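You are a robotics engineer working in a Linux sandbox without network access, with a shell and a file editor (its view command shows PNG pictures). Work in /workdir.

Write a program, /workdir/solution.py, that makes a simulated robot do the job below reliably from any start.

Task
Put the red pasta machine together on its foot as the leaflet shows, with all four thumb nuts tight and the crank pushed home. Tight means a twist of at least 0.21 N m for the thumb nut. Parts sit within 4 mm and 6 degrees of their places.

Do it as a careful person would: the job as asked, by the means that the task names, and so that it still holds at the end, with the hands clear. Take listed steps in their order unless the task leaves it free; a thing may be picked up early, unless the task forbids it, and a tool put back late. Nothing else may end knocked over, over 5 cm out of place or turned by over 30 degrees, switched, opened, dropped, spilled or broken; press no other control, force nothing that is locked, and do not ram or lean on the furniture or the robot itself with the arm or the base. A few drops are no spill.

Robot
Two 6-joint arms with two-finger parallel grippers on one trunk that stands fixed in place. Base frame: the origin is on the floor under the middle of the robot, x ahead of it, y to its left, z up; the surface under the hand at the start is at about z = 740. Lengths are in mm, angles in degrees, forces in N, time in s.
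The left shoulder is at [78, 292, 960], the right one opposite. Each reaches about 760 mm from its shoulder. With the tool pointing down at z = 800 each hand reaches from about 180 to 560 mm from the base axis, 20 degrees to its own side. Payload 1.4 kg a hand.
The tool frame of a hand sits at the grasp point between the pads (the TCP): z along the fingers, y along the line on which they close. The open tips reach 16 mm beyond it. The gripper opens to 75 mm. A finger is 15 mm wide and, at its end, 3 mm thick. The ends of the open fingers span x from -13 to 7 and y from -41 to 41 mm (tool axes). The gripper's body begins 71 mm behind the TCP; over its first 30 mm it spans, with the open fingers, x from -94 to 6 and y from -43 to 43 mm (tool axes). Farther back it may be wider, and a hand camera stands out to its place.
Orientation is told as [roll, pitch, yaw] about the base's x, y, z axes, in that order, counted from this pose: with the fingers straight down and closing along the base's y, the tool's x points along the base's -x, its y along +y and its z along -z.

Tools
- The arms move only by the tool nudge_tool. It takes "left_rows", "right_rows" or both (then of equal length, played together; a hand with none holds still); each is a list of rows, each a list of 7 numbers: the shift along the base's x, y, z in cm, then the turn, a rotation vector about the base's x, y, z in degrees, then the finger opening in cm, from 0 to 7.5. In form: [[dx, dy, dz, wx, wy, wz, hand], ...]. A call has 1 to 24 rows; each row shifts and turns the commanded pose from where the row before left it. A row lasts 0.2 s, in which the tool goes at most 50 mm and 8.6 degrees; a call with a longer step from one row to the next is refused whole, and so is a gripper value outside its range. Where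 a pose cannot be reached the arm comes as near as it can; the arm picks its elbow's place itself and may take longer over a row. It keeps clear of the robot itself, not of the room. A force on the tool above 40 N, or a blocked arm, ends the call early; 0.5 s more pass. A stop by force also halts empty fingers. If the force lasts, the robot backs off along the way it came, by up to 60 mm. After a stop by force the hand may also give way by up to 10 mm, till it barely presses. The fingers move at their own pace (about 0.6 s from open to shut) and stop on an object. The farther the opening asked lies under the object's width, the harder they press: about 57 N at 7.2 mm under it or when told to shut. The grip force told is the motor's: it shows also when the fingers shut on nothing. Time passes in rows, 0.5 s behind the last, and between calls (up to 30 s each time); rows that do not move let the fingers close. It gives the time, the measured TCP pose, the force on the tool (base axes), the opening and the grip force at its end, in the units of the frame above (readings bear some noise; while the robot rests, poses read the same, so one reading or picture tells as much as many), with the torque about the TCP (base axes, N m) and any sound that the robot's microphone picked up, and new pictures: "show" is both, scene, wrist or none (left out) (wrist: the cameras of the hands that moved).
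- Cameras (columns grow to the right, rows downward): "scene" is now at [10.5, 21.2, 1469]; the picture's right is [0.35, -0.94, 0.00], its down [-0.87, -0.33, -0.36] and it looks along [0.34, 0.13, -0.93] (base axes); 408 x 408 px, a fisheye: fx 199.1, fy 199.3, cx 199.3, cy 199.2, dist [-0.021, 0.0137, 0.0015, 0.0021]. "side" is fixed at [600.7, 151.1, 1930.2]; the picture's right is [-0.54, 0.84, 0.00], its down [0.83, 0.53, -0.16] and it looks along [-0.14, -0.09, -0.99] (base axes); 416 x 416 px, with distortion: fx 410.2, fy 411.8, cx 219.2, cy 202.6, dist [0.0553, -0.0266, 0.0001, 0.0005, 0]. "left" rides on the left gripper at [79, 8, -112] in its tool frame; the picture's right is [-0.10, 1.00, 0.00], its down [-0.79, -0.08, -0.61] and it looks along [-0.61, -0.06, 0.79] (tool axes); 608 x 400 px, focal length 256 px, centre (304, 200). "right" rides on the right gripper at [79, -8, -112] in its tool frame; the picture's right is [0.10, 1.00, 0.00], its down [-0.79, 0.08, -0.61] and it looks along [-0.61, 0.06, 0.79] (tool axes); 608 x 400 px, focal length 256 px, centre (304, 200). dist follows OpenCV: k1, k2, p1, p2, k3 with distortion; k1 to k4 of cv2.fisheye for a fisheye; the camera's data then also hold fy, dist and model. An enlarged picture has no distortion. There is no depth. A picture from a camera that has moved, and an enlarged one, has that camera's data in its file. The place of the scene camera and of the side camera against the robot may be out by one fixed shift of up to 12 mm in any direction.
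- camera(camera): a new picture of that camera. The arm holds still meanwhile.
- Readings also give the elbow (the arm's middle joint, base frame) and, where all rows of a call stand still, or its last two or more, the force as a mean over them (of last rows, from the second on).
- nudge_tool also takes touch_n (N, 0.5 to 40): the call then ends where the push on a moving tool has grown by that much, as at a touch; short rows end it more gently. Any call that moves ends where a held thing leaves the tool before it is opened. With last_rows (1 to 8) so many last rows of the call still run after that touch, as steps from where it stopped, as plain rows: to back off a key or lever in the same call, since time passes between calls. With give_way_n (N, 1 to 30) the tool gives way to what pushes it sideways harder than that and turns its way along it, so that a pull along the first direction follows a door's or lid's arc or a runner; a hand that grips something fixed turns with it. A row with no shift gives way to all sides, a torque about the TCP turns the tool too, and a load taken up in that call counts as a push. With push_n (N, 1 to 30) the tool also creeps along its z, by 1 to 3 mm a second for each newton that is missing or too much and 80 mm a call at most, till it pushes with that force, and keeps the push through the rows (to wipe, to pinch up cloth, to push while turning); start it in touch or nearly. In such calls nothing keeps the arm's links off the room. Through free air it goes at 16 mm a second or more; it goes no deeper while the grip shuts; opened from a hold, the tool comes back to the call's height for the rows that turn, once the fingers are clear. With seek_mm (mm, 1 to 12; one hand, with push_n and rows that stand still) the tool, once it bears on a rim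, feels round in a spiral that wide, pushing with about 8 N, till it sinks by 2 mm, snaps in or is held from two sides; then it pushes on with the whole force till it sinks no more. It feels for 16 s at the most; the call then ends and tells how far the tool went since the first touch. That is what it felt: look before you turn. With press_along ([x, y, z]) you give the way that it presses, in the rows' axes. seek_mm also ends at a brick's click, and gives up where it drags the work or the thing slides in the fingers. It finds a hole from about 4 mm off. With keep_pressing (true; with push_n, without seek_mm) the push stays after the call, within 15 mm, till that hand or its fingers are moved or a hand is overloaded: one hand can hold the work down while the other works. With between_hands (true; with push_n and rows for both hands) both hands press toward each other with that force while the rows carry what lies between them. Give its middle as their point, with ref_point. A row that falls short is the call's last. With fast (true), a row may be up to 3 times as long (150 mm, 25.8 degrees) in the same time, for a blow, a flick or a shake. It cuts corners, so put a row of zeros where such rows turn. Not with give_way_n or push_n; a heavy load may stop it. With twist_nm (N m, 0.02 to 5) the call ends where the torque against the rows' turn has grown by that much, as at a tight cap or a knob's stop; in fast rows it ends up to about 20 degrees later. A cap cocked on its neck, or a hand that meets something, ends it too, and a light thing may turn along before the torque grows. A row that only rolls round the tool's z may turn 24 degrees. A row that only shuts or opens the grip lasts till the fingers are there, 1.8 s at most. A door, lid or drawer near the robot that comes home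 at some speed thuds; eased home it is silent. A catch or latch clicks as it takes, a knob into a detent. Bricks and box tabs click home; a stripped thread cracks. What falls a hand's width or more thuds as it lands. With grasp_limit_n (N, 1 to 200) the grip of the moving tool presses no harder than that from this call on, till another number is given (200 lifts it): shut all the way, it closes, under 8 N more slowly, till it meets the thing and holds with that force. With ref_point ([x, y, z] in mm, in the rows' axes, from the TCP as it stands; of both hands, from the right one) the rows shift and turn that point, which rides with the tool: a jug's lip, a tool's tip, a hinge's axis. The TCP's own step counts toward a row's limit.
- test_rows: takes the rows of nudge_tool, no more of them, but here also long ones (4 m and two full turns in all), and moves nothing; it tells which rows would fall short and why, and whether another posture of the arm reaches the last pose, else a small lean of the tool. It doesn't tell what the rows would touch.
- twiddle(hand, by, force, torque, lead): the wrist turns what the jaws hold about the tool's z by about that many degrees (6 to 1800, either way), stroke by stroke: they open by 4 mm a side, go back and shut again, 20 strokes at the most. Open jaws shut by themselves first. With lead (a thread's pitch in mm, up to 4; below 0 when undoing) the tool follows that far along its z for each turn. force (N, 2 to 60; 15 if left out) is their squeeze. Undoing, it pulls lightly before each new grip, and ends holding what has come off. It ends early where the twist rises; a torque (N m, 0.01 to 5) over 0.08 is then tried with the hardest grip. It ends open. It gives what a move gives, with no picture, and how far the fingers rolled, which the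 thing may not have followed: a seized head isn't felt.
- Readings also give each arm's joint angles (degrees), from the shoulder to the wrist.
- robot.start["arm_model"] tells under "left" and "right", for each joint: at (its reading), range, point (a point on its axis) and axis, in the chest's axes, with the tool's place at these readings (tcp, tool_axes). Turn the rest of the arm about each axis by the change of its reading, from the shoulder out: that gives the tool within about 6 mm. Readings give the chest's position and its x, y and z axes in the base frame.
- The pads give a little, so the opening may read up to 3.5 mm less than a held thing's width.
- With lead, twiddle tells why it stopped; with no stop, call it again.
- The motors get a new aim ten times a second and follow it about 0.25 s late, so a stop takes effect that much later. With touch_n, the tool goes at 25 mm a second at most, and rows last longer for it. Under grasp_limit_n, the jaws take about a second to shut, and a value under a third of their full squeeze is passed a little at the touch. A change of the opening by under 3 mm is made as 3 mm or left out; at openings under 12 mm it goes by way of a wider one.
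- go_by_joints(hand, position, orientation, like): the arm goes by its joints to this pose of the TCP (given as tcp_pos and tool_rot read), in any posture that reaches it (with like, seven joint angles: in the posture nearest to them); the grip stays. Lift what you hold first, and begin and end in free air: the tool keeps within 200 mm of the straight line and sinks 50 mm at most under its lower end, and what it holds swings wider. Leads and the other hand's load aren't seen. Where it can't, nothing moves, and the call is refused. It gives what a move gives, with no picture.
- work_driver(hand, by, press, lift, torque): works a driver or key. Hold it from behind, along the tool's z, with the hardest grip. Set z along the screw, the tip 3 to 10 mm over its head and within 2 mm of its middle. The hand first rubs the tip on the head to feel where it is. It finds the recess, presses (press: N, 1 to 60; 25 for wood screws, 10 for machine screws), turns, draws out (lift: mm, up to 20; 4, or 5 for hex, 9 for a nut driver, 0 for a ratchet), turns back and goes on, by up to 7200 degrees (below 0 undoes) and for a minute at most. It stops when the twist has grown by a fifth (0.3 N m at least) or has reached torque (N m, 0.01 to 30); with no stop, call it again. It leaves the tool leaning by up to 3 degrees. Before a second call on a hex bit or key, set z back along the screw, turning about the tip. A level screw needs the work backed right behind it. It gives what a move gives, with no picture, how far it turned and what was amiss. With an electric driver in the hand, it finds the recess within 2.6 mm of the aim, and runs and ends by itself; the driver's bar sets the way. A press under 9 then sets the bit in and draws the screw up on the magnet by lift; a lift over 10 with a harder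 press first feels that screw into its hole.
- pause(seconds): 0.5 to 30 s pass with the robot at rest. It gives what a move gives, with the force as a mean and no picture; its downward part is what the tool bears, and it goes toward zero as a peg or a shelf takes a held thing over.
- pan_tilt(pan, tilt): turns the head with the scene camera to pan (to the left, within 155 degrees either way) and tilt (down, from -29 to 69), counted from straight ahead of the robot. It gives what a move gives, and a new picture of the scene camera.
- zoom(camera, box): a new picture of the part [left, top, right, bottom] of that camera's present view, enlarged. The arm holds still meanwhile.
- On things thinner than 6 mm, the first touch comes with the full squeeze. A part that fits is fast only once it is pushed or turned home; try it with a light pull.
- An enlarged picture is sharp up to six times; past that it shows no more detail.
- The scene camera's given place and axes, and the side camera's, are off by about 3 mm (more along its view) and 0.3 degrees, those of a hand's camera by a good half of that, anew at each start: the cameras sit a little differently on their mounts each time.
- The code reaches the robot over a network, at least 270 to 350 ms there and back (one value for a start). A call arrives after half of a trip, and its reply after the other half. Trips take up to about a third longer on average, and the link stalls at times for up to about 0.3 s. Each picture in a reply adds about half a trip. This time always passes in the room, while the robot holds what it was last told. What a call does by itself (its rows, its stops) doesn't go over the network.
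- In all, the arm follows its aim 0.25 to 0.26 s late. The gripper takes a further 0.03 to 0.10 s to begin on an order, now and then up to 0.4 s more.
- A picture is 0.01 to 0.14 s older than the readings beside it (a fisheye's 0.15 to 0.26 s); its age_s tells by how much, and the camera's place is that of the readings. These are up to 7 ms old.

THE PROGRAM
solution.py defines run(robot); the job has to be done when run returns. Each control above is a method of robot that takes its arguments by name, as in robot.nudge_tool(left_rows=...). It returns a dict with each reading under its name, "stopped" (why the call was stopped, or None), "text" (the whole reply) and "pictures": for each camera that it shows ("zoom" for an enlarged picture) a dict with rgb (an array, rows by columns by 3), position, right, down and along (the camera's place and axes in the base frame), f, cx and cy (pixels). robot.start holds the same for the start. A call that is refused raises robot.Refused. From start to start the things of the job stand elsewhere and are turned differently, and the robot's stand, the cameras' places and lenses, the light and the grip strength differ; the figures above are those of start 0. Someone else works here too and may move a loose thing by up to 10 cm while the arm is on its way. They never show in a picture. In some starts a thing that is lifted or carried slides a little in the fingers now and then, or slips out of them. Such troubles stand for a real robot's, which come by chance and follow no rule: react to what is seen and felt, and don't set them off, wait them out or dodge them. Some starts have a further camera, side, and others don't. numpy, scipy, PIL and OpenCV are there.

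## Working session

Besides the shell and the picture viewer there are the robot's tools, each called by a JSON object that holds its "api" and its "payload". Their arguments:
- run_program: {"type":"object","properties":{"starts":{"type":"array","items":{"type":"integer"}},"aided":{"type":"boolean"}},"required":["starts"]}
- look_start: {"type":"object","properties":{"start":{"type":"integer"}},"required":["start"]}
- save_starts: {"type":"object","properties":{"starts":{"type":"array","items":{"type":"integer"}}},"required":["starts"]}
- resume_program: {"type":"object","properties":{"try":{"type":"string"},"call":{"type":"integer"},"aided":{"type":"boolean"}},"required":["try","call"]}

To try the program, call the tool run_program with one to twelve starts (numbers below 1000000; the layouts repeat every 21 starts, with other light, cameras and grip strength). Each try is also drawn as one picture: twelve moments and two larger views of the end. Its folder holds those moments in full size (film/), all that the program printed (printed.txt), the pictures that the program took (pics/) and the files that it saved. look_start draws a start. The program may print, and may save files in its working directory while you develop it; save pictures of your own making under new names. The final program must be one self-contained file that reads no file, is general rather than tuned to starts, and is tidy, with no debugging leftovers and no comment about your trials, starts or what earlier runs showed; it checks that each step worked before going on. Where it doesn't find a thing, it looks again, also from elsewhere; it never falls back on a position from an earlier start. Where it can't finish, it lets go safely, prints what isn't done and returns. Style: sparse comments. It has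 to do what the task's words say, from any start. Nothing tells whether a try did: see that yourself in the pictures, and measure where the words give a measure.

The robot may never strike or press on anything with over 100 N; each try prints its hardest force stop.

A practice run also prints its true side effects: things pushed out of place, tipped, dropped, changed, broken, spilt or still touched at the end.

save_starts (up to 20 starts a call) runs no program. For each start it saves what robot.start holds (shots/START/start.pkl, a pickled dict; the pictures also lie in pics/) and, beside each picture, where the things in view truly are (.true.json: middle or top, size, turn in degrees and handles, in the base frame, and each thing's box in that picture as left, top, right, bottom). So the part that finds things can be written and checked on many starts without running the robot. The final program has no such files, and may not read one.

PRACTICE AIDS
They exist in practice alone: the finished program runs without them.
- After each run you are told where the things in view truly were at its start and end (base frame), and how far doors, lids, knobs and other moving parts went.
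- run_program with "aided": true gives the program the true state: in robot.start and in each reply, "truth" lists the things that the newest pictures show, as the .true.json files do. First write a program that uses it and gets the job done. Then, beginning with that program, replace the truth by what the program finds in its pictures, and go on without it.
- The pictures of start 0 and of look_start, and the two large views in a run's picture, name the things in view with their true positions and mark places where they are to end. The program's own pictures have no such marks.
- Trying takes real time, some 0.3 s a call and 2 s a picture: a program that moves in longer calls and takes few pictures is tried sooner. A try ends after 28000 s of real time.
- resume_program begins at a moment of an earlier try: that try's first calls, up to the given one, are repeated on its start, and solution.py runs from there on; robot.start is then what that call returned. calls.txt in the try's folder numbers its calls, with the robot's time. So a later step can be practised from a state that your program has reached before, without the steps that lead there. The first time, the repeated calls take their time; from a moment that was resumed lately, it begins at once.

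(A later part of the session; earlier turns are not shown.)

```bash
cd /workdir && cat src/i_hands.py
```

```text
# ---------------------------------------------------------------- handling

WEIGHTS = {'dial frame': 3.0, 'crank frame': 3.0, 'chute': 1.0, 'scraper': 0.1, 'bearing': 0.2, 'roller': 1.2,
           'yoke': 0.5, 'nut': 0.1, 'hopper': 0.5, 'crank': 0.5}
# The hand's camera sees these along their length, so the head's has to help.
END_ON = ('scraper', 'roller')
NUT_OPENING, NUT_PITCH, TWIST, PUSH, DRAG_FORCE = 46.0, 1.0, 0.3, 32.0, 4.5


class Hands:
    """Fetches parts, carries them and sets them down or in."""

    def __init__(self, arms, bench, eyes, planner):
        self.arms, self.bench, self.eyes, self.planner = arms, bench, eyes, planner
        self.gauged = set()

    def travel(self, arm, goal, opening=None):
        if slack(goal) < 0:
            raise Trouble('out of reach')
        for other in self.arms:
            if other is not arm and not other.parked:
                arm.parked = True
                self.travel(other, PARK)
        if arm.calls > 12 and not arm.held:
            arm.reset_command()
        opening = arm.opening if opening is None else opening
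        path = [arm.q]
        for corner in self.planner.route(arm, goal, opening):
            path += arm.sweep(path[-1], corner, 30 if arm.held else 42)
            path[-1:] = [(path[-2] + 3 * corner) / 4, corner]
        arm.follow(path[1:], opening)
        arm.parked = goal is PARK or goal is ALOFT
        arm.pulse_leads = {way: lead / 2 for way, lead in arm.pulse_leads.items()}
        log('  travel', arm.name, len(path), 'rows; miss', arm.q - goal, arm.tool()[:3, 3] - arm.tool(goal)[:3, 3], 'bias', arm.bias)  # DEBUG

    def gauge(self, arm):
        """Learns an arm's errors from pictures of its fingers and of the foot."""
        if arm in self.gauged:
            return
        s, middle = arm.side, self.bench.foot.place[:3, 3]
        for k, (at, lean, yaw) in enumerate((((-115, 120, 192), 10, 10), ((-85, 90, 182), 25, -70), ((-65, 60, 192), 30, 60))):
            tool = pose(rz(-35 * s) @ ry(-lean) @ rz(yaw * s) @ DOWN, middle + np.array(at) * (1, s, 1))
            self.travel(arm, arm.joints(tool), 75)
            if k == 0:
                self.eyes.gauge_fingers(arm, self.eyes.look(arm, apply(arm.tool(), [(0, -42, 16), (0, 42, 16), (0, 0, -30)]), 8))
            self.eyes.anchor(arm, self.eyes.look(arm))
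        self.gauged.add(arm)

    def pick(self, thing, move):
        """Pinches a part as planned and lifts it."""
        arm, opening = move.arm, np.clip(move.span + 2 * move.gap, 12, 75)
        self.gauge(arm)
        tool = thing.place @ move.tool
        self.travel(arm, arm.joints(shifted(tool, HOVER * way_out(tool))), opening)
        kind, was = thing.kind, thing.place
        if not self.eyes.spot(arm, thing, 5):
            raise Lost(thing)
        if thing.kind != kind or norm(offset(thing.place, was)[3:]) > 25:
            raise Trouble(f'the {kind} is not as it seemed')
        tool = thing.place @ move.tool
        arm.follow(arm.line(shifted(tool, 14 * way_out(tool)), 10))
        self.eyes.spot(arm, thing, 2)
        tool = thing.place @ move.tool
        grazing = (apply(tool, LOWEST)[:, 2] - self.bench.floor(apply(tool, LOWEST))).min() < 3
        for height, tolerance in ((14, (4, 0.4 * move.gap, 5, 3, 4, 3)), (2 * grazing, (1.8, 0.4 * move.gap, 1.5, 3, 4, 3))):
            goal = shifted(tool, height * way_out(tool))
            if height < 14:
                arm.follow(arm.line(goal, 8), free=not grazing)
            arm.trim(goal, apply(goal, PINCH), np.kron(np.eye(2), goal[:3, :3].T) / np.c_[list(tolerance)], 2)
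            log('   at', height, 'miss in tool', np.kron(np.eye(2), goal[:3, :3].T) @ offset(arm.tool(), goal))  # DEBUG
        if grazing:
            arm.press(arm.line(shifted(tool, -1.5 * UP))[-1:] * 2, [np.zeros(6)] * 2, PINCH)
            log('   grazed at', offset(arm.tool(), tool))  # DEBUG
        arm.grip(0)
        log('   width', arm.width, 'of', move.width)  # DEBUG
        if not max(move.width - 5, 1) < arm.width < move.span + 3:
            thing.failures.append((arm, move.tool))
            self.let_go(arm, opening)
            raise Trouble(f'missed the {thing.kind}')
        grip = inv(thing.place) @ arm.tool()
        slid = move.tool[:3, 1] @ (apply(move.tool, PINCH) - apply(grip, PINCH)) * move.tool[:3, 1]
        share = np.clip((arm.width - move.width) / (move.span - move.width + 1e-6), 0, 1)
        across = unit(share * move.tool[:3, 1] + (1 - share) * move.grip[:3, 1])
        squared = angle(grip[:3, 1], across) * unit(np.cross(grip[:3, 1], across))
        arm.held, arm.in_hand = thing, inv(nudged(grip, np.r_[slid, squared], apply(grip, PINCH)))
        arm.weight = WEIGHTS[thing.kind]
        arm.follow(arm.line(shifted(arm.tool(), HOVER * way_out(arm.tool())), 12))
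        view = self.eyes.look(arm, apply(thing.place, thing.shape.corners), 12 + norm(squared) / 2)
        if not self.eyes.gauge_load(arm, view, 1.5 + norm(squared) / 25):
            raise Trouble(f'the {thing.kind} is not seen in the hand')

    def drag(self, thing, arm, tool, shift):
        """Slides a part over the table under the shut fingers."""
        touch = inv(thing.place) @ tool
        self.gauge(arm)
        self.travel(arm, arm.joints(shifted(tool, 25 * UP)), 30)
        was = thing.place
        if not self.eyes.spot(arm, thing, 5):
            raise Lost(thing)
        moved = apply(thing.place, apply(touch, PINCH)) - apply(tool, PINCH)
        if thing.kind == 'nut':
            moved = thing.middle() - apply(was, thing.shape.middle)
        if norm(moved) > 25 or angle(thing.place[2, :3], was[2, :3]) > 20:
            raise Trouble(f'the {thing.kind} is not as it seemed')
        tool = shifted(tool, moved)
        above = shifted(tool, 6 * UP)
        arm.follow(arm.line(above, 8), 0)
        arm.trim(above, apply(above, PINCH), np.diag([0.5, 0.5, 0.3, 0.1, 0.1, 0.1]), 2)
        log('   above', offset(arm.tool(), above), 'lean', lean(tool), arm.q)  # DEBUG
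        shares = np.r_[np.zeros(5), np.linspace(0, 1, int(norm(shift) / 6) + 2)]
        path = arm.joints(np.array([shifted(tool, share * shift - 2 * UP) for share in shares]))
        if slack(path).min() < -1:
            raise Trouble('out of reach')
        ramp = np.minimum(np.arange(len(path)) / 4, 1)
        wrenches = DRAG_FORCE * (np.outer(ramp, np.r_[-UP, 0, 0, 0]) + np.outer(shares > 0, np.r_[0.4 * unit(shift), 0, 0, 0]))
        arm.press(path, wrenches, (0, 0, 16))
        log('   dragged', offset(arm.tool(), tool), 'of', shift, arm.force)  # DEBUG
        thing.place, thing.upset = shifted(thing.place, (arm.tool()[:3, 3] - tool[:3, 3]) * (1, 1, 0)), True
        arm.follow(arm.line(shifted(arm.tool(), 15 * UP), 8), free=False)
        arm.follow(arm.line(shifted(arm.tool(), 15 * UP), 8), 40)
        if not self.eyes.spot(arm, thing, 8):
            raise Lost(thing)

    def let_go(self, arm, opening, height=HOVER):
        """Opens the hand and draws it back."""
        arm.held, arm.weight = None, 0.0
        arm.grip(opening)
        tool = arm.tool()
        paths = [arm.joints(np.array([shifted(tool, far * way) for far in np.linspace(0, height, 6)[1:]]))
                 for way in (way_out(tool), unit(way_out(tool) - tool[:3, 2]), -tool[:3, 2])]
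        paths = [path for path in paths if slack(path).min() > min(2, slack(arm.q) - 0.5)]
        arm.follow(paths[0] if paths else arm.sweep(arm.q, arm.q - (0, height / 8, 0, 0, 0, 0), 10))

    def release_opening(self, arm):
        """How wide the fingers have room to open."""
        for gap in (9, 6, 4):
            width = np.clip(arm.width + 2 * gap + 2, 12, 75)
            tips = finger_centres(arm.tool()[None], np.array([width]))
            if self.planner.clearance(tips, np.tile(FINGER_BALLS[:, 3], 2), [arm.held], 3, False)[0] > 1:
                break
        return width

    def holding(self, arm, place):
        return place @ inv(arm.in_hand)

    def set_down(self, arm, target):
        thing = arm.held
        self.travel(arm, arm.joints(self.holding(arm, shifted(target.place, target.entry * UP))))
        self.eyes.gauge_load(arm, self.eyes.look(arm, apply(thing.place, thing.shape.corners), 12))
        self.stir(arm, target, -5, 0.5, np.zeros(7))
        for _ in range(3):
            depth = self.depth(arm, target)
            if depth > -2.5:
                break
            self.stir(arm, target, depth - 7, 0.5, np.zeros(3))
        log('   set down at', offset(thing.place, target.place))  # DEBUG
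        if self.depth(arm, target) > 15:
            raise Trouble(f'the {thing.kind} does not reach the table')
        self.let_go(arm, self.release_opening(arm))
        thing.place = self.bench.rested(thing.shape, levelled(thing), thing.middle())
        thing.moves += 1

    def put_back(self, arm):
        """Draws the part in the hand out of wherever it is, and sets it down on a free spot."""
        thing = arm.held
        if self.planner.clearance(apply(thing.place, thing.shape.at)[None], 0, [thing], table=False)[0] < 4:
            top = self.bench.foot.place[2, 3] + STUD_TOP + 15 - apply(thing.place, thing.shape.corners)[:, 2].min()
            arm.follow(arm.line(shifted(arm.tool(), np.clip(top, 10, 125) * UP), 8), free=False)
        usual = [nearest_rest(thing), RESTS[thing.kind][0]]
        hanging = [ry(-lean) @ DOWN @ arm.in_hand[:3, :3] for lean in (0, 25)]
        for rests, count, leeway in ((usual, 140, 1), (usual, 2000, 3), (hanging, 2000, 3), (hanging, 2000, 12)):
            spot = self.planner.best_target(arm, self.planner.spots(thing, rests, count), leeway)
            if spot:
                thing.upset = rests is hanging
                return self.set_down(arm, spot)
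        raise Trouble(f'there is no place to set the {thing.kind} down')

    def watch(self, arm, target, margin):
        """Sets the arm's error and the part's place in the hand right, by a picture of the part and its seat."""
        thing = arm.held
        gate = shifted(target.gate(), -4 * target.way)
        view = self.eyes.look(arm, np.vstack([apply(p, thing.shape.corners) for p in (thing.place, gate)]), margin)
        head = self.eyes.anchor(arm, view) and thing.kind in END_ON and self.eyes.glance(thing.middle())
        if not self.eyes.gauge_load(arm, view, 1.0, head):
            raise Trouble(f'the {thing.kind} is not seen in the hand')

    def aim(self, arm, target, gate):
        """Lines the part up so that the shoulder alone can take it to the gate."""
        weights = np.diag(1 / np.array(GATES[arm.held.kind][1]))
        for look in range(3):
            self.watch(arm, target, 22)
            for pulses in range(3):
                step, miss = arm.correction(self.holding(arm, gate), gate[:3, 3], weights, later=[1])
                step[1] = 0 if 0.2 < step[1] < 1.3 else step[1] - 0.6
                log('    aim', offset(arm.held.place, gate), 'miss %.1f' % miss)  # DEBUG
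                if miss < 1 + 0.2 * look and not step[1] or not step.any():
                    break
                arm.pulse(step)
            if pulses < 2:
                break
        if arm.held.kind in ROUND:
            target.adopt(arm.held.place, ROUND[arm.held.kind])

    def depth(self, arm, target):
        """How far the part still is from its target."""
        return (arm.held.place[:3, 3] - target.place[:3, 3]) @ target.way

    def stir(self, arm, target, depth, push, sways, oval=(1, 1), plumb=False):
        """Presses the part toward a depth, while a sideways force of the given sizes goes round an oval."""
        now = self.depth(arm, target)
        line = shifted(arm.held.place, -now * target.way) if plumb else target.place
        places = [shifted(line, d * target.way) for d in np.linspace(now, depth, len(sways) + 1)[1:]]
        if sways[-1] > 1.5:
            places = places[-1:] * len(places)
        first = self.bench.foot.place[:3, 0]
        axes, phases = np.array([first, np.cross(target.way, first)]), np.arange(len(sways)) * np.pi / 4
        forces = np.c_[np.cos(phases), np.sin(phases)] * oval * np.c_[sways] @ axes - push * target.way
        self.force_through(arm, places, np.c_[forces, 0 * forces])

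    def force_through(self, arm, places, wrenches):
        path = arm.joints(self.holding(arm, np.array(places)))
        if slack(path).min() < -1:
            raise Trouble('out of reach')
        arm.press(path, wrenches, arm.in_hand[:3, 3])

    def sink(self, arm, target):
        """Lowers the part to its target, feeling round wherever it sticks; tells whether it has got there."""
        narrows, ovals = map(np.array, zip(*GATES[arm.held.kind][0].items()))
        narrows = narrows - norm(target.place[:3, 3] - target.seat[:3, 3])
        stuck = 0
        while stuck < 3:
            depth = self.depth(arm, target)
            if depth < 1.2 or stuck and depth < min(4, narrows[narrows > 0].min() - 2):
                return True
            if stuck:
                stop, oval = depth - 3.5, ovals[np.argmin(np.abs(narrows - depth))]
                self.stir(arm, target, stop, 1.8, np.linspace(0.4, 1.6, 22) + 0.8 * stuck, oval)
            else:
                stop = max(*(narrows[narrows < depth + 2] - 4), depth - 28, -2.5)
                plumb = depth > narrows.max() and target.way[2] > 0.9
                self.stir(arm, target, stop, 2.2, np.full(int((depth - stop) / 5) + 7, 1 - 0.5 * plumb), plumb=plumb)
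            log('   sink', stuck, 'at', offset(arm.held.place, target.place), 'stop %.1f' % stop, arm.force)  # DEBUG
            stuck = 0 if self.depth(arm, target) < stop + 1.8 else stuck + 1
        return False

    def approaches(self, arm, target):
        """The lead-ins that the arm has reach and room for, best first."""
        gate, rated = target.gate(), []
        for first, stages in lead_ins(arm.held.kind):
            tools = self.holding(arm, gate @ np.array([first] + [stage[0] for stage in stages]))
            q, cost = self.planner.strain(arm, tools, 10 * UP, 25, 1)
            if np.isfinite(cost).all():
                room = self.planner.arm_clearance(arm, q, [arm.width], [arm.held], 4).min()
                outward = gate[:3, :3] @ stages[0][1][:3] @ unit((gate[:3, 3] - self.bench.foot.place[:3, 3]) * X)
                rated.append((cost.max() - 2 * room - 3 * outward * (arm.held.kind == 'bearing'), first, stages))
        return [(first, stages) for _, first, stages in sorted(rated, key=lambda r: r[0])[:2]] or [(np.eye(4), [])]

    def lead_in(self, arm, gate, first, stages):
        down = np.r_[-1.5 * UP, 0, 0, 0]
        places, wrenches = [gate @ shifted(first, -z * UP) for z in (-1, 1, 2.5, 2.5)], [down] * 4
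        for place, wrench, rows in stages:
            start, before, step = places[-1], wrenches[-1], offset(gate @ place, places[-1])
            wrench = down + np.kron(np.eye(2), gate[:3, :3]) @ wrench
            for share in np.linspace(0, 1, rows + 1)[1:]:
                places.append(nudged(start, share * step))
                wrenches.append(before + share * (wrench - before))
        self.force_through(arm, places, wrenches)
        log('   led in to', offset(arm.held.place, gate))  # DEBUG

    def insert(self, arm, target):
        """Takes the part in the hand through its gate and down to its seat."""
        kind, ways = arm.held.kind, self.approaches(arm, target)
        self.travel(arm, arm.joints(self.holding(arm, shifted(target.gate() @ ways[0][0], 14 * target.way))))
        self.watch(arm, target, 200)
        if kind == 'nut':
            return self.start_nut(arm, target)
        along, swing = target.place[:3, 1], arm.jacobian(target.place[:3, 3])[:3, 1]
        aside = np.clip(12 * (swing @ along) / swing[2], -2, 2) * (kind == 'roller')
        for attempt in range(5):
            first, stages = ways[attempt // 2 % len(ways)]
            arm.follow(arm.line(self.holding(arm, shifted(target.gate() @ first, 5 * target.way + aside * along)), 6), free=not attempt)
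            self.aim(arm, target, shifted(target.gate() @ first, aside * along))
            if stages:
                self.lead_in(arm, target.gate(), first, stages)
            if self.sink(arm, target) and kind == 'chute':
                self.stir(arm, target, target.seat[2, 3] - target.place[2, 3] - 2, 1.8, np.linspace(0.8, 3, 20), (1, 0.3))
            self.watch(arm, target, 22)
            off = offset(arm.held.place, target.place)[:3]
            log('   ended at', offset(arm.held.place, target.place), 'aside', aside)  # DEBUG
            if self.depth(arm, target) < 2.5 and norm(np.cross(off, target.way)) < 4 and angle(arm.held.place[:3, 1], along) < 4:
                return
            aside = np.clip(aside - 0.6 * off @ along, -3, 3) * (kind in END_ON)
        raise Trouble(f'the {kind} does not go in')

    def peck(self, arm, target):
        """Lowers the nut onto its stud; tells whether the tip has entered."""
        goal, touches = 4.5, 0
        while touches < 2 and goal > -12 and self.depth(arm, target) > 8:
            arm.dip(self.depth(arm, target) - goal, arm.in_hand[:3, 3], 0.6)
            log('   dipped to', offset(arm.held.place, target.place), arm.force)  # DEBUG
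            touching = self.depth(arm, target) < 11
            goal, touches = goal - (2.5 if touching else 5), touches + touching
        self.watch(arm, target, 22)
        log('   nut at', offset(arm.held.place, target.place))  # DEBUG
        return self.depth(arm, target) < 8.6 and norm(offset(arm.held.place, target.place)[:2]) < 2.2

    def start_nut(self, arm, target):
        """Sets the nut on its stud and gives it a first turn.

        It is aimed a little short, so that it slides over the tip as the wrist gives."""
        give = arm.give(target.gate()[:3, 3])
        arm.follow(arm.line(self.holding(arm, shifted(target.gate(), 5 * UP)), 6))
        for short, across in ((1.0, 0), (0.2, 0), (1.8, 0), (1, 1.2), (1, -1.2), (0, 0), (2.2, 1), (2.2, -1), (-0.8, 0)):
            self.aim(arm, target, shifted(target.gate(), across * np.cross(UP, give) - short * give))
            if self.peck(arm, target):
                break
            for height in (15, 18, 22):
                if self.depth(arm, target) < 13:
                    arm.dip(self.depth(arm, target) - height, arm.in_hand[:3, 3])
        else:
            raise Trouble('the nut does not go on')
        start = shifted(target.place, (self.depth(arm, target) - 2) * UP)
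        places = np.array([start @ pose(rz(-a)) for a in range(8, 180, 8)])
        q, cost = self.planner.strain(arm, self.holding(arm, places), 20 * UP, 36, 6)
        free = np.isfinite(cost)
        free[free] = self.planner.arm_clearance(arm, q[free], [arm.width + 14], [arm.held], 6) > -1
        count = int(np.cumprod(free).sum())
        log('   first stroke', count * 8)  # DEBUG
        if count:
            self.force_through(arm, places[:count], [np.r_[-1.8 * UP, 0, 0, 0]] * count)

    def regrip(self, arm, nut, tool):
        """Finds a nut on its stud from between the open fingers, and centres them on it at a pose told in its frame."""
        self.eyes.gauge_nut(arm, nut)
        goal = nut.place @ tool
        arm.trim(goal, apply(goal, PINCH), np.kron(np.eye(2), goal[:3, :3].T) / np.c_[[2, 3, 2, 4, 5, 20]], 2)

    def tighten(self, arm, path):
        """A slow stroke with a firm grip; tells after how many degrees the twist has stopped it."""
        arm.grip(0, 30)
        if abs(arm.width - 26.5) > 3.5:
            raise Trouble('missed the nut')
        fine, start = [q for a, b in zip(path, path[1:]) for q in np.linspace(a, b, 3)[1:]], arm.tool()
        aims = [arm.rest_aim(q) + way * arm.band(q) for q, way in zip(fine, arm.leads(fine, arm.LEAST_STEP))]
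        stopped = arm.send(aims + aims[-1:], twist_nm=TWIST)
        log('   tighten', stopped, 'turned', offset(arm.tool(), start), arm.torque, arm.force)  # DEBUG
        return norm(offset(arm.tool(), start)[3:]) if stopped else np.inf

    def screw_down(self, nut, seat):
        """Runs a nut down its stud with a light grip that slips at the end, then tightens it with a firm one."""
        nut.place = shifted(seat, (nut.place[2, 3] - seat[2, 3]) * UP)
        arm, tools = self.planner.stroke(nut)
        log('== screw', arm.name, 'lean', lean(tools[0]), 'range', 6 * (len(tools) - 1))  # DEBUG
        self.gauge(arm)
        self.travel(arm, arm.joints(shifted(tools[0], 24 * way_out(tools[0]))), NUT_OPENING)
        tools, lead, turns = inv(nut.place) @ tools, np.zeros(6), (len(tools) - 1) / 60
        every, spare, stops = 3 + (len(tools) > 28), 2.6, 0
        self.eyes.gauge_nut(arm, nut)
        arm.follow(arm.line(nut.place @ tools[0], 8))
        try:
            for count in range(int(16 / turns)):
                if count % 3 == 0 or spare < 0:
                    self.regrip(arm, nut, tools[0])
                height, path = nut.place[2, 3] - seat[2, 3], arm.joints(nut.place @ tools)
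                log('   height %.2f spare %.1f' % (height, spare))  # DEBUG
                legs, stopped = [(path[::-every][-2::-1], 0)], False
                if spare < 0:
                    turned = self.tighten(arm, path)
                    stopped, stops, legs = turned < np.inf, stops + (turned < 25), []
                    if height < 2 and (turned < 12 or stops > 1):
                        return
                elif height < 1:
                    stopped, legs = arm.stride(legs, grasp_limit_n=12, twist_nm=0.15), []
                    log('   light', stopped, arm.width, arm.torque, offset(arm.tool(), nut.place @ tools[0])[5])  # DEBUG
                    spare = -1 if stopped else spare - turns
                last = np.argmin(norm(path - arm.q, axis=1)) if stopped else len(path) - 1
                arm.stride(legs + [(path[:max(last, 1):every][::-1], NUT_OPENING)], lead, grasp_limit_n=12)
                lead = np.clip(lead + 0.6 * (path[0] - arm.q), -2, 2)
                nut.place = shifted(nut.place, -min(NUT_PITCH * turns, max(height, 0)) * UP)
            raise Trouble('the nut does not get tight')
        finally:
            self.let_go(arm, NUT_OPENING, 30)

    def swing_down(self, arm, seat):
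        """Lets the crank down along its arc, the handle turning in a light grip."""
        start, tool = offset(inv(seat) @ arm.held.place, np.eye(4))[4], arm.tool()
        handles = np.array([apply(seat @ pose(ry(a)), HANDLE) for a in np.linspace(start, 0, 19)])
        q, cost = self.planner.strain(arm, raised(np.array([tool] * 19), handles - handles[0] + 1.5 * seat[:3, 1]), 20 * UP, 30, 2)
        free = np.isfinite(cost)
        free[free] = self.planner.arm_clearance(arm, q[free], [arm.width + 10], [arm.held], 6) > -1
        count = int(np.cumprod(free).sum())
        log('   swing down from', start, 'steps', count)  # DEBUG
        if count > 1:
            arm.grip(0, 3)
            arm.follow(q[1:count], free=False)

    def push_home(self, crank, seat):
        """Takes the crank by its hub, turns it to hang straight down and presses it in."""
        way, crank.place = seat[:3, 1], seat
        arm, grip = self.planner.pushing_grip(crank, seat)
        log('== push', arm.name, (seat @ grip)[:3, 2], arm.joints(seat @ grip))  # DEBUG
        self.gauge(arm)
        tool = shifted(seat @ grip, -8 * way)
        self.travel(arm, arm.joints(shifted(tool, 35 * way_out(tool))), 42)
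        try:
            for height in (14, 0):
                off = self.eyes.gauge_crank(arm, crank, seat)
                tool = seat @ pose(ry(off[4]), (0, min(off[1], 0), 0)) @ grip
                goal = shifted(tool, height * way_out(tool))
                arm.follow(arm.line(goal, 8))
            self.eyes.gauge_crank(arm, crank, seat)
            arm.trim(goal, apply(goal, PINCH), np.kron(np.eye(2), goal[:3, :3].T) / np.c_[[1.5, 3, 1.5, 3, 4, 3]])
            arm.grip(0)
            log('   width', arm.width)  # DEBUG
            if abs(arm.width - 19) > 3:
                raise Trouble('missed the crank')
            for _ in range(3):
                off = self.eyes.gauge_crank(arm, crank, seat)
                goal = nudged(arm.tool(), np.r_[(0.5 - off[1]) * way, -off[4] * way], seat[:3, 3])
                arm.follow(arm.line(goal, 3), free=False)
                if abs(off[4]) < 2 and off[1] > -3:
                    break
            ramp = PUSH * np.r_[np.linspace(0, 1, 11), np.ones(5), np.linspace(1, 0, 8)]
            arm.press([arm.joints(goal)] * len(ramp), np.outer(ramp, np.r_[way, 0, 0, 0]), apply(inv(goal), seat[:3, 3]))
            log('   pushed', offset(arm.tool(), goal), arm.force)  # DEBUG
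            self.crank_tests(arm, crank, seat)  # DEBUG
        finally:
            self.let_go(arm, 42, 35)
        off = self.eyes.gauge_crank(arm, crank, seat)
        if off[1] < -3 or abs(off[4]) > 4:
            crank.failures.append((arm, grip))
            raise Trouble('the crank is not home')


class Lost(Trouble):
    """A part is not where it was."""

    def __init__(self, thing):
        super().__init__(f'the {thing.kind} is gone')
        self.thing = thing
```

```bash
cd /workdir && cat src/j_job.py; cat dev.py; cat x1.py; cat mk.sh lg.sh ed.py
```

```text
# ---------------------------------------------------------------- the job

# Where a hand looks round from, and how it is turned there.
LOOKOUTS = [((520, 270, 910), -55), ((330, 170, 1010), -45), ((400, 300, 1000), 10)]


class Job:
    def __init__(self, robot):
        self.bench, self.arms = Bench(), [Arm(robot, name) for name in SIDES]
        self.eyes, self.planner = Eyes(robot, self.bench, self.arms), Planner(self.bench, self.arms)
        self.hands = Hands(self.arms, self.bench, self.eyes, self.planner)
        self.to_do, self.placed, self.unfound = [slot for step in STEPS for slot in step], None, []

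    def begin(self):
        for arm in self.arms:
            lifted = np.r_[0.7 * arm.q[0], PARK[1:]]
            arm.follow(arm.sweep(arm.q, lifted) + arm.sweep(lifted, ALOFT))
            arm.parked = True
        self.eyes.survey()

    def seat(self, slot):
        return self.bench.foot.place @ pose(rz(slot[2]), slot[1])

    def shift(self, thing, dearest=32):
        """One go at bringing a part to a handier place; tells whether there was a way."""
        goals = goals_for(thing.kind, self.seat(next(slot for slot in self.to_do if slot[0] == thing.kind)))
        move = self.planner.plan(thing, goals, True)
        if move:
            self.carry(thing, move, goals)
            return True
        cost, *drag = self.planner.drag(thing)
        if cost < dearest:
            log('== drag', thing.kind, drag[0].name, thing.middle(), drag[2], 'cost %.1f' % cost)  # DEBUG
            thing.moves += 1
            self.hands.drag(thing, *drag)
        return cost < dearest

    def clear_back(self):
        """Fetches a part that the machine would hide from the hands; tells whether there was one."""
        for thing in self.bench.things:
            x, y, _ = apply(inv(self.bench.foot.place), thing.middle())
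            if x > 50 and abs(y) < 170 and thing.kind not in FRAMES and thing.moves < 7:
                if np.isinf(self.planner.hardship(thing, thing.place)) and self.shift(thing, 90):
                    return True
        return False

    def fetch(self, things):
        """One go at bringing one of these parts within reach, if need be by moving its neighbours away."""
        loose = [t for t in self.bench.things if not t.fitted and not self.bench.in_machine(t)]
        things = [t for t in things if t in loose]
        gaps = {other: min(t.shape.distance(apply(inv(t.place) @ other.place, other.shape.at)).min() for t in things)
                for other in loose if things and other not in things and not other.moves}
        neighbours = sorted((other for other in gaps if gaps[other] < 70), key=gaps.get)
        return any(self.shift(t) for t in things + neighbours) or any(self.shift(t, np.inf) for t in things)

    def carry(self, thing, move, goals):
        """Picks a part up; gives the goal that it can be taken to, or sets it down."""
        arm = move.arm
        log('== %s %s from' % (thing.kind, arm.name), thing.middle(), 'to', move.target.place[:3, 3], 'cost %.1f final %d rough %d gap %d' % (move.cost, move.target.final, move.rough, move.gap), 'lean', lean(thing.place @ move.tool), lean(move.target.place @ move.grip), 'slant', rotvec(inv(move.grip) @ move.tool).round(), 'pinch', apply(move.grip, PINCH), move.grip[:3, 1])  # DEBUG
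        self.hands.pick(thing, move)
        target = self.planner.best_target(arm, goals if move.target.final else [move.target])
        target = target or self.planner.best_target(arm, self.planner.waystations(thing, goals))
        if not target:
            return self.hands.put_back(arm)
        return target if target.final else self.hands.set_down(arm, target)

    def mount(self, kind, seat):
        """One go at bringing a part of this kind to its seat or nearer to it."""
        goals, things = goals_for(kind, seat), [t for t in self.bench.things if t.kind == kind and not t.fitted]
        plans = [plan for plan in ((self.planner.plan(t, goals), t) for t in things) if plan[0]]
        if not plans:
            if self.fetch(things):
                return
            raise Trouble(f'no {kind} can be reached')
        move, thing = min(plans, key=lambda plan: plan[0].cost + 6 * (not plan[0].target.final))
        arm, target = move.arm, self.carry(thing, move, goals)
        if not target:
            return
        log('   goal', offset(target.place, seat), 'lean', lean(target.place @ inv(arm.in_hand)))  # DEBUG
        thing.failures.append((arm, move.tool))
        self.hands.insert(arm, target)
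        thing.fitted, self.placed, thing.failures = True, thing, []
        if kind == 'crank':
            self.hands.swing_down(arm, seat)
        self.hands.let_go(arm, self.hands.release_opening(arm))
        if kind not in ('nut', 'crank') and not self.eyes.check_seat(arm, thing, target.seat):
            self.placed = None
            raise Trouble(f'the {kind} does not sit right')

    def step(self, slot):
        """One go at a step of the leaflet; tells whether it is done."""
        kind, seat = slot[0], self.seat(slot)
        if not any(t.fitted for t in self.bench.things) and self.clear_back():
            return False
        if not self.placed:
            self.mount(kind, seat)
            if self.placed and kind in ('nut', 'crank'): self.checkpoint()  # DEBUG
        if not self.placed:
            return False
        if kind == 'nut':
            self.hands.screw_down(self.placed, seat)
        if kind == 'crank':
            self.hands.push_home(self.placed, seat)
        self.placed = None
        return True

    def search(self):
        """Looks for the missing parts from the head, then through the hands' cameras."""
        for arm in self.arms:
            if np.abs(arm.q - ALOFT).max() > 12:
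                self.hands.travel(arm, ALOFT)
        self.eyes.look_over()
        for arm, (at, yaw) in itertools.product(self.arms, LOOKOUTS):
            if self.bench.missing():
                self.hands.gauge(arm)
                self.hands.travel(arm, arm.joints(pose(rz(yaw * arm.side) @ ry(-15) @ DOWN, np.multiply(at, (1, arm.side, 1)))))
                self.eyes.look_round(arm)
        self.unfound = self.bench.missing()
        if self.unfound:
            self.bench.phantoms = []

    def empty_hands(self, trouble=None):
        for arm in self.arms:
            thing = arm.held
            if thing and thing.fitted:
                self.hands.let_go(arm, arm.width + 16)
            elif thing and (isinstance(trouble, Slipped) or arm.width < 1):
                self.bench.things.remove(thing)
                self.hands.let_go(arm, max(arm.opening, 30))
            elif thing:
                self.hands.put_back(arm)

    def recover(self, trouble):
        if isinstance(trouble, Lost):
            self.bench.things.remove(trouble.thing)
            self.bench.phantoms += [trouble.thing] * trouble.thing.upset
            self.placed = None
        self.empty_hands(trouble)

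    def work(self):
        trouble, setbacks = None, 0
        while self.to_do and setbacks < 14:
            try:
                if trouble:
                    self.recover(trouble)
                trouble, kind = None, self.to_do[0][0]
                self.checkpoint()  # DEBUG
                at_hand = self.placed or any(t.kind == kind and not t.fitted for t in self.bench.things)
                if self.bench.missing() != self.unfound or not at_hand:
                    self.search()
                setbacks += 0.5
                if self.step(self.to_do[0]):
                    self.to_do, setbacks = self.to_do[1:], 0
            except Exception as error:
                if isinstance(error, Done): raise  # DEBUG
                trouble, setbacks = error, setbacks + 1
                log('TROUBLE', error if isinstance(error, Trouble) else traceback.format_exc())  # DEBUG
                self.troubles = getattr(self, 'troubles', 0) + 1  # DEBUG
                if self.troubles > SETUP.get('troubles', 4): raise  # DEBUG
        if self.to_do:
            raise trouble or Trouble(f'no headway with the {self.to_do[0][0]}')

    def finish(self):
        """Leaves the hands empty and clear."""
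        for arm in self.arms:
            for action in (self.empty_hands, lambda: self.hands.travel(arm, PARK)):
                try:
                    action()
                except Exception as error:
                    print(f'The {arm.name} hand could not be cleared: {error}')


def run(robot):
    job = Job(robot)
    try:
        job.begin()
        job.work()
    except Exception as error:
        print(f'Stopped: {error}')
    job.finish()
    print('Not done: ' + ', '.join(kind for kind, _, _ in job.to_do) if job.to_do else 'The pasta machine is put together.')


# ---- development harness (not part of the final program)
import os, pickle, time, traceback, json
np.set_printoptions(precision=2, suppress=True, linewidth=220)
LOG = open('log.txt', 'w')
CLOCK = {'t': 0.0, 'n': 0, 'pic': 0}
def log(*a): print('%4d %5.0f' % (CLOCK['n'], CLOCK['t']), *a, file=LOG, flush=True)
def lean(T): return round(angle(T[:3, 2], -UP))
class Done(Exception): pass
class Counted:
    def __init__(self, robot): self._r, self.start, self.Refused = robot, robot.start, robot.Refused
    def __getattr__(self, name):
        def call(**k):
            try: r = getattr(self._r, name)(**k)
            except self.Refused as e: log('REFUSED', name, e); raise
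            if CLOCK['t'] - CLOCK.setdefault('t0', CLOCK['t']) > SETUP.get('secs', 1e9): raise Done()
            CLOCK['n'] += 1; CLOCK['t'] = r.get('time_s', CLOCK['t'])
            odd = [l for l in r['text'].split('\n') if l.split(':')[0] not in KEYS and 'joints allow' not in l and 'mean force' not in l and 'truth' not in l] if name != 'zoom' else []
            if r.get('stopped') or (odd and name not in ('pan_tilt',)): log('  TEXT', r.get('stopped'), odd)
            if r.get('truth'):
                CLOCK['truth'] = r['truth']['things'] if isinstance(r['truth'], dict) else r['truth']
                with open('truth.pk', 'ab') as f: pickle.dump((CLOCK['n'], CLOCK['truth']), f)
            return r
        return call
KEYS = {h + '_' + k for h in SIDES for k in ('tcp_pos', 'tool_rot', 'contact_force', 'wrist_torque', 'gripper_width', 'grip_force', 'joint angles', 'elbow')} | {'time_s', 'chest position', 'chest axes', 'head pan, tilt', ''}
def overlay(view, tag, sets, screens):
    os.makedirs('n', exist_ok=True); im = view.rgb[:, :, ::-1].copy()
    for bodies, col in sets:
        for p in view.edges(bodies, screens)[1]: cv2.circle(im, tuple((p * 8).astype(int)), 6, col, -1, cv2.LINE_AA, 3)
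    CLOCK['pic'] += 1; cv2.putText(im, '%d %s' % (CLOCK['n'], tag), (3, 14), 0, 0.5, (0, 255, 255), 1); cv2.imwrite('n/%04d_%s.jpg' % (CLOCK['n'], tag), im)
def dump(view, tag, **k):
    os.makedirs('n', exist_ok=True)
    save('n/%04d_%s.pk' % (CLOCK['n'], tag), dict(jpg=cv2.imencode('.png', view.rgb)[1] if False else None, f=view.f, centre=view.centre, place=view.place, **k))
def note(self, view, tag, fit, bodies, screens):
    log('    ', tag, fit.twist, 'q %.2f n %d' % (fit.quality, fit.count))
    overlay(view, tag, [([(s, fit.motion @ p) for s, p in bodies], (255, 255, 0))], screens)
    dump(view, tag, bodies=bodies, screens=screens, motion=fit.motion)
def note_sighting(self, view, thing, seen, screens):
    log('     spot', [(offset(s.place, thing.place), 'agree %.2f q %.2f shown %.2f' % (s.agreement, s.quality, s.shown)) for s in seen[:1]])
    overlay(view, 'spot', [([(thing.shape, s.place)], (255, 255, 0)) for s in seen[:1]] or [([thing.body()], (0, 0, 255))], screens)
    dump(view, 'spot', bodies=[thing.body()], screens=screens, motion=seen[0].place @ inv(thing.place) if seen else np.eye(4))
Eyes.note, Eyes.note_sighting = note, note_sighting
_send = Arm.send
def send(self, aims, *a, **k):
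    q0 = self.q
    try: return _send(self, aims, *a, **k)
    finally:
        import inspect; fr = inspect.currentframe().f_back
        with open('moves.pk', 'ab') as f: pickle.dump(dict(n=CLOCK['n'], side=self.side, q0=q0, aims=np.array(aims), q=self.q, by=fr.f_code.co_name, free=fr.f_locals.get('free'), held=self.held.kind if self.held else None, in_hand=self.in_hand, force=self.force, error=self.error, torque=getattr(self, 'torque', None)), f)
Arm.send = send
def named():
    d = {('shape', k): v for k, v in SHAPES.items()}; d.update({('finger', k): v for k, v in FINGERS.items()}); d['rail', 0] = RAIL
    d.update({('class', k): v for k, v in globals().items() if isinstance(v, type) and v.__module__ == Job.__module__}); return d
def save(path, what):
    ids = {id(v): k for k, v in named().items()}
    class P(pickle.Pickler):
        def persistent_id(s, o): return ('robot', 0) if isinstance(o, Counted) else ('none', 0) if isinstance(o, Sighting) else ('dict', 0) if isinstance(o, dict) and any(isinstance(v, Grasps) for v in o.values()) else ids.get(id(o))
    with open(path, 'wb') as f: P(f).dump(what)
def restore(path, robot=None):
    d = named(); d['robot', 0] = robot; d['none', 0] = None; d['dict', 0] = {}
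    class U(pickle.Unpickler):
        def persistent_load(s, k): return d[k]
    return U(open(path, 'rb')).load()
def checkpoint(self):
    save('ck_%04d.pk' % CLOCK['n'], self); log('CHECKPOINT', len(self.to_do)); print(CLOCK['n'], CLOCK['t'], file=open('cks.txt', 'a'))
    if len(self.to_do) <= SETUP.get('until', -1): raise Done()
Job.checkpoint = checkpoint
START = int(os.getcwd().split('start')[-1].split('_')[0])
def slots(*kinds): return [s for step in STEPS for s in step if s[0] in kinds]
SETUP = json.load(open('/workdir/setup.json')) if os.path.exists('/workdir/setup.json') else {}
def run(robot):
    robot = Counted(robot); t0 = time.time()
    try:
        if robot.start['time_s'] > 0:
            import glob
            found = [l.split() + [f] for f in sorted(glob.glob('/workdir/runs/*_start%d/cks.txt' % START)) for l in open(f)]
            n, t, f = min(found[::-1], key=lambda c: abs(float(c[1]) - robot.start['time_s']))
            CLOCK['n'] = int(n); CLOCK['t'] = robot.start['time_s']; log('from', f, n, t)
            job = restore(f.replace('cks.txt', 'ck_%04d.pk' % int(n)), robot); job.__dict__.setdefault('placed', None); job.__dict__.setdefault('unfound', []); job.bench.__dict__.setdefault('phantoms', []); [a.__dict__.setdefault('calls', 99) for a in job.arms]; job.troubles = 0
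            job.eyes.arms = job.arms
            if not hasattr(job.eyes, 'whole'): job.eyes.whole = robot.pan_tilt(pan=0, tilt=55)['pictures']['scene']
            for t in job.bench.things: t.__dict__.setdefault('upset', False); t.__dict__.setdefault('evidence', np.zeros((2, 2)))
            for a in job.arms: log('resumed', a.name, solve(a.side, a.read_tool(robot.start)) - a.q)
        else:
            job = Job(robot); job.begin()
        (globals()[SETUP['call_fn']] if SETUP.get('call_fn') else Job.work)(job)
        job.finish(); log('FINISHED')
    except Done: log('DONE')
    except Exception: log(traceback.format_exc()); print(traceback.format_exc().split('\n')[-2][:100])
    try: job.checkpoint()
    except Exception: pass
    print('left', len(job.to_do), 'calls', CLOCK['n'], 'sim', round(CLOCK['t']), 'real', round(time.time() - t0))
def true_of(name, near):
    ts = [t for t in CLOCK.get('truth') or [] if name in t['name']] if isinstance(CLOCK.get('truth'), list) else []
    t = min(ts, key=lambda t: norm(np.array(t['centre']) - near), default=None)
    return t and {k: t[k] for k in ('centre', 'yaw', 'tilt') if k in t}
def crank_tests(self, arm, crank, seat):
    self.eyes.gauge_crank(arm, crank, seat); t0 = arm.tool(); q = arm.q
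    arm.send([arm.rest_aim(q, np.r_[-3 * seat[:3, 1], 0, 0, 0], PINCH)] * 6); log('   pull', offset(arm.tool(), t0), arm.force)
    self.eyes.gauge_crank(arm, crank, seat)
    arm.send([arm.rest_aim(q, np.r_[4 * seat[:3, 1], 0, 0, 0], PINCH)] * 6 + [arm.rest_aim(q)] * 2)
Hands.crank_tests = crank_tests
def short_job(job):
    L = START % 21; nuts = slots('nut')
    job.to_do = slots(*FRAMES) + {0: slots('crank', 'yoke')[::-1] + nuts[:1], 16: slots('crank') + slots('yoke', 'hopper'), 18: slots('crank') + slots('scraper'),
                 19: slots('crank') + slots('yoke')[1:] + nuts[1:2] + nuts[3:]}[L] + []
    order = job.to_do; job.to_do = order + [s for st in STEPS for s in st if s not in order]; SETUP['until'] = 18 - len(order)
    step = job.step
    def fetch_first(slot):
        hard = [t for t in job.bench.things if t.kind == slot[0] and not t.fitted and t.moves < 3 and slot[0] == 'nut' and not job.placed and np.isinf(job.planner.hardship(t, t.place))]
        if hard and job.fetch(hard[:1]): return False
        return Job.step(job, slot)
    Job.step0 = Job.step
    Job.step = lambda self, slot: (False if (lambda hard: hard and self.fetch(hard[:1]))([t for t in self.bench.things if t.kind == slot[0] == 'nut' and not t.fitted and t.moves < 3 and not self.placed and np.isinf(self.planner.hardship(t, t.place))]) else self.step0(slot))
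    job.work()
#!/bin/bash
# usage: mk.sh '{"until":10}' [extra.py]
cd /workdir; echo "${1:-{\}}" > setup.json; cat src/*.py dev.py $2 > solution.py; python -c "import ast;ast.parse(open('solution.py').read())"; python -m pyflakes solution.py 2>/dev/null | grep -v 'redefinition\|imported but' | head
#!/bin/bash
# lg.sh run from to [pattern]
awk -v a=$2 -v b=$3 '$1 ~ /^[0-9]+$/ && $1>=a && $1<=b' /workdir/runs/$1/log.txt | grep -E "${4:-.}" | sed -E 's/array//g; s/ +/ /g; s/\[ /[/g; s/ \]/]/g' | cut -c1-170
def sub(f,a,b,n=1):
    f='/workdir/'+(f if '/' in f or '.' in f else [x for x in __import__('glob').glob('src/%s*.py'%f,root_dir='/workdir')][0])
    s=open(f).read(); assert a in s,(f,a); open(f,'w').write(s.replace(a,b,n))
def cut(f,a,b,new):
    """replace from a up to (not including) b"""
    f='/workdir/'+(f if '/' in f or '.' in f else [x for x in __import__('glob').glob('src/%s*.py'%f,root_dir='/workdir')][0])
    s=open(f).read(); i=s.index(a); j=s.index(b,i+1) if b else len(s); open(f,'w').write(s[:i]+new+s[j:])
```

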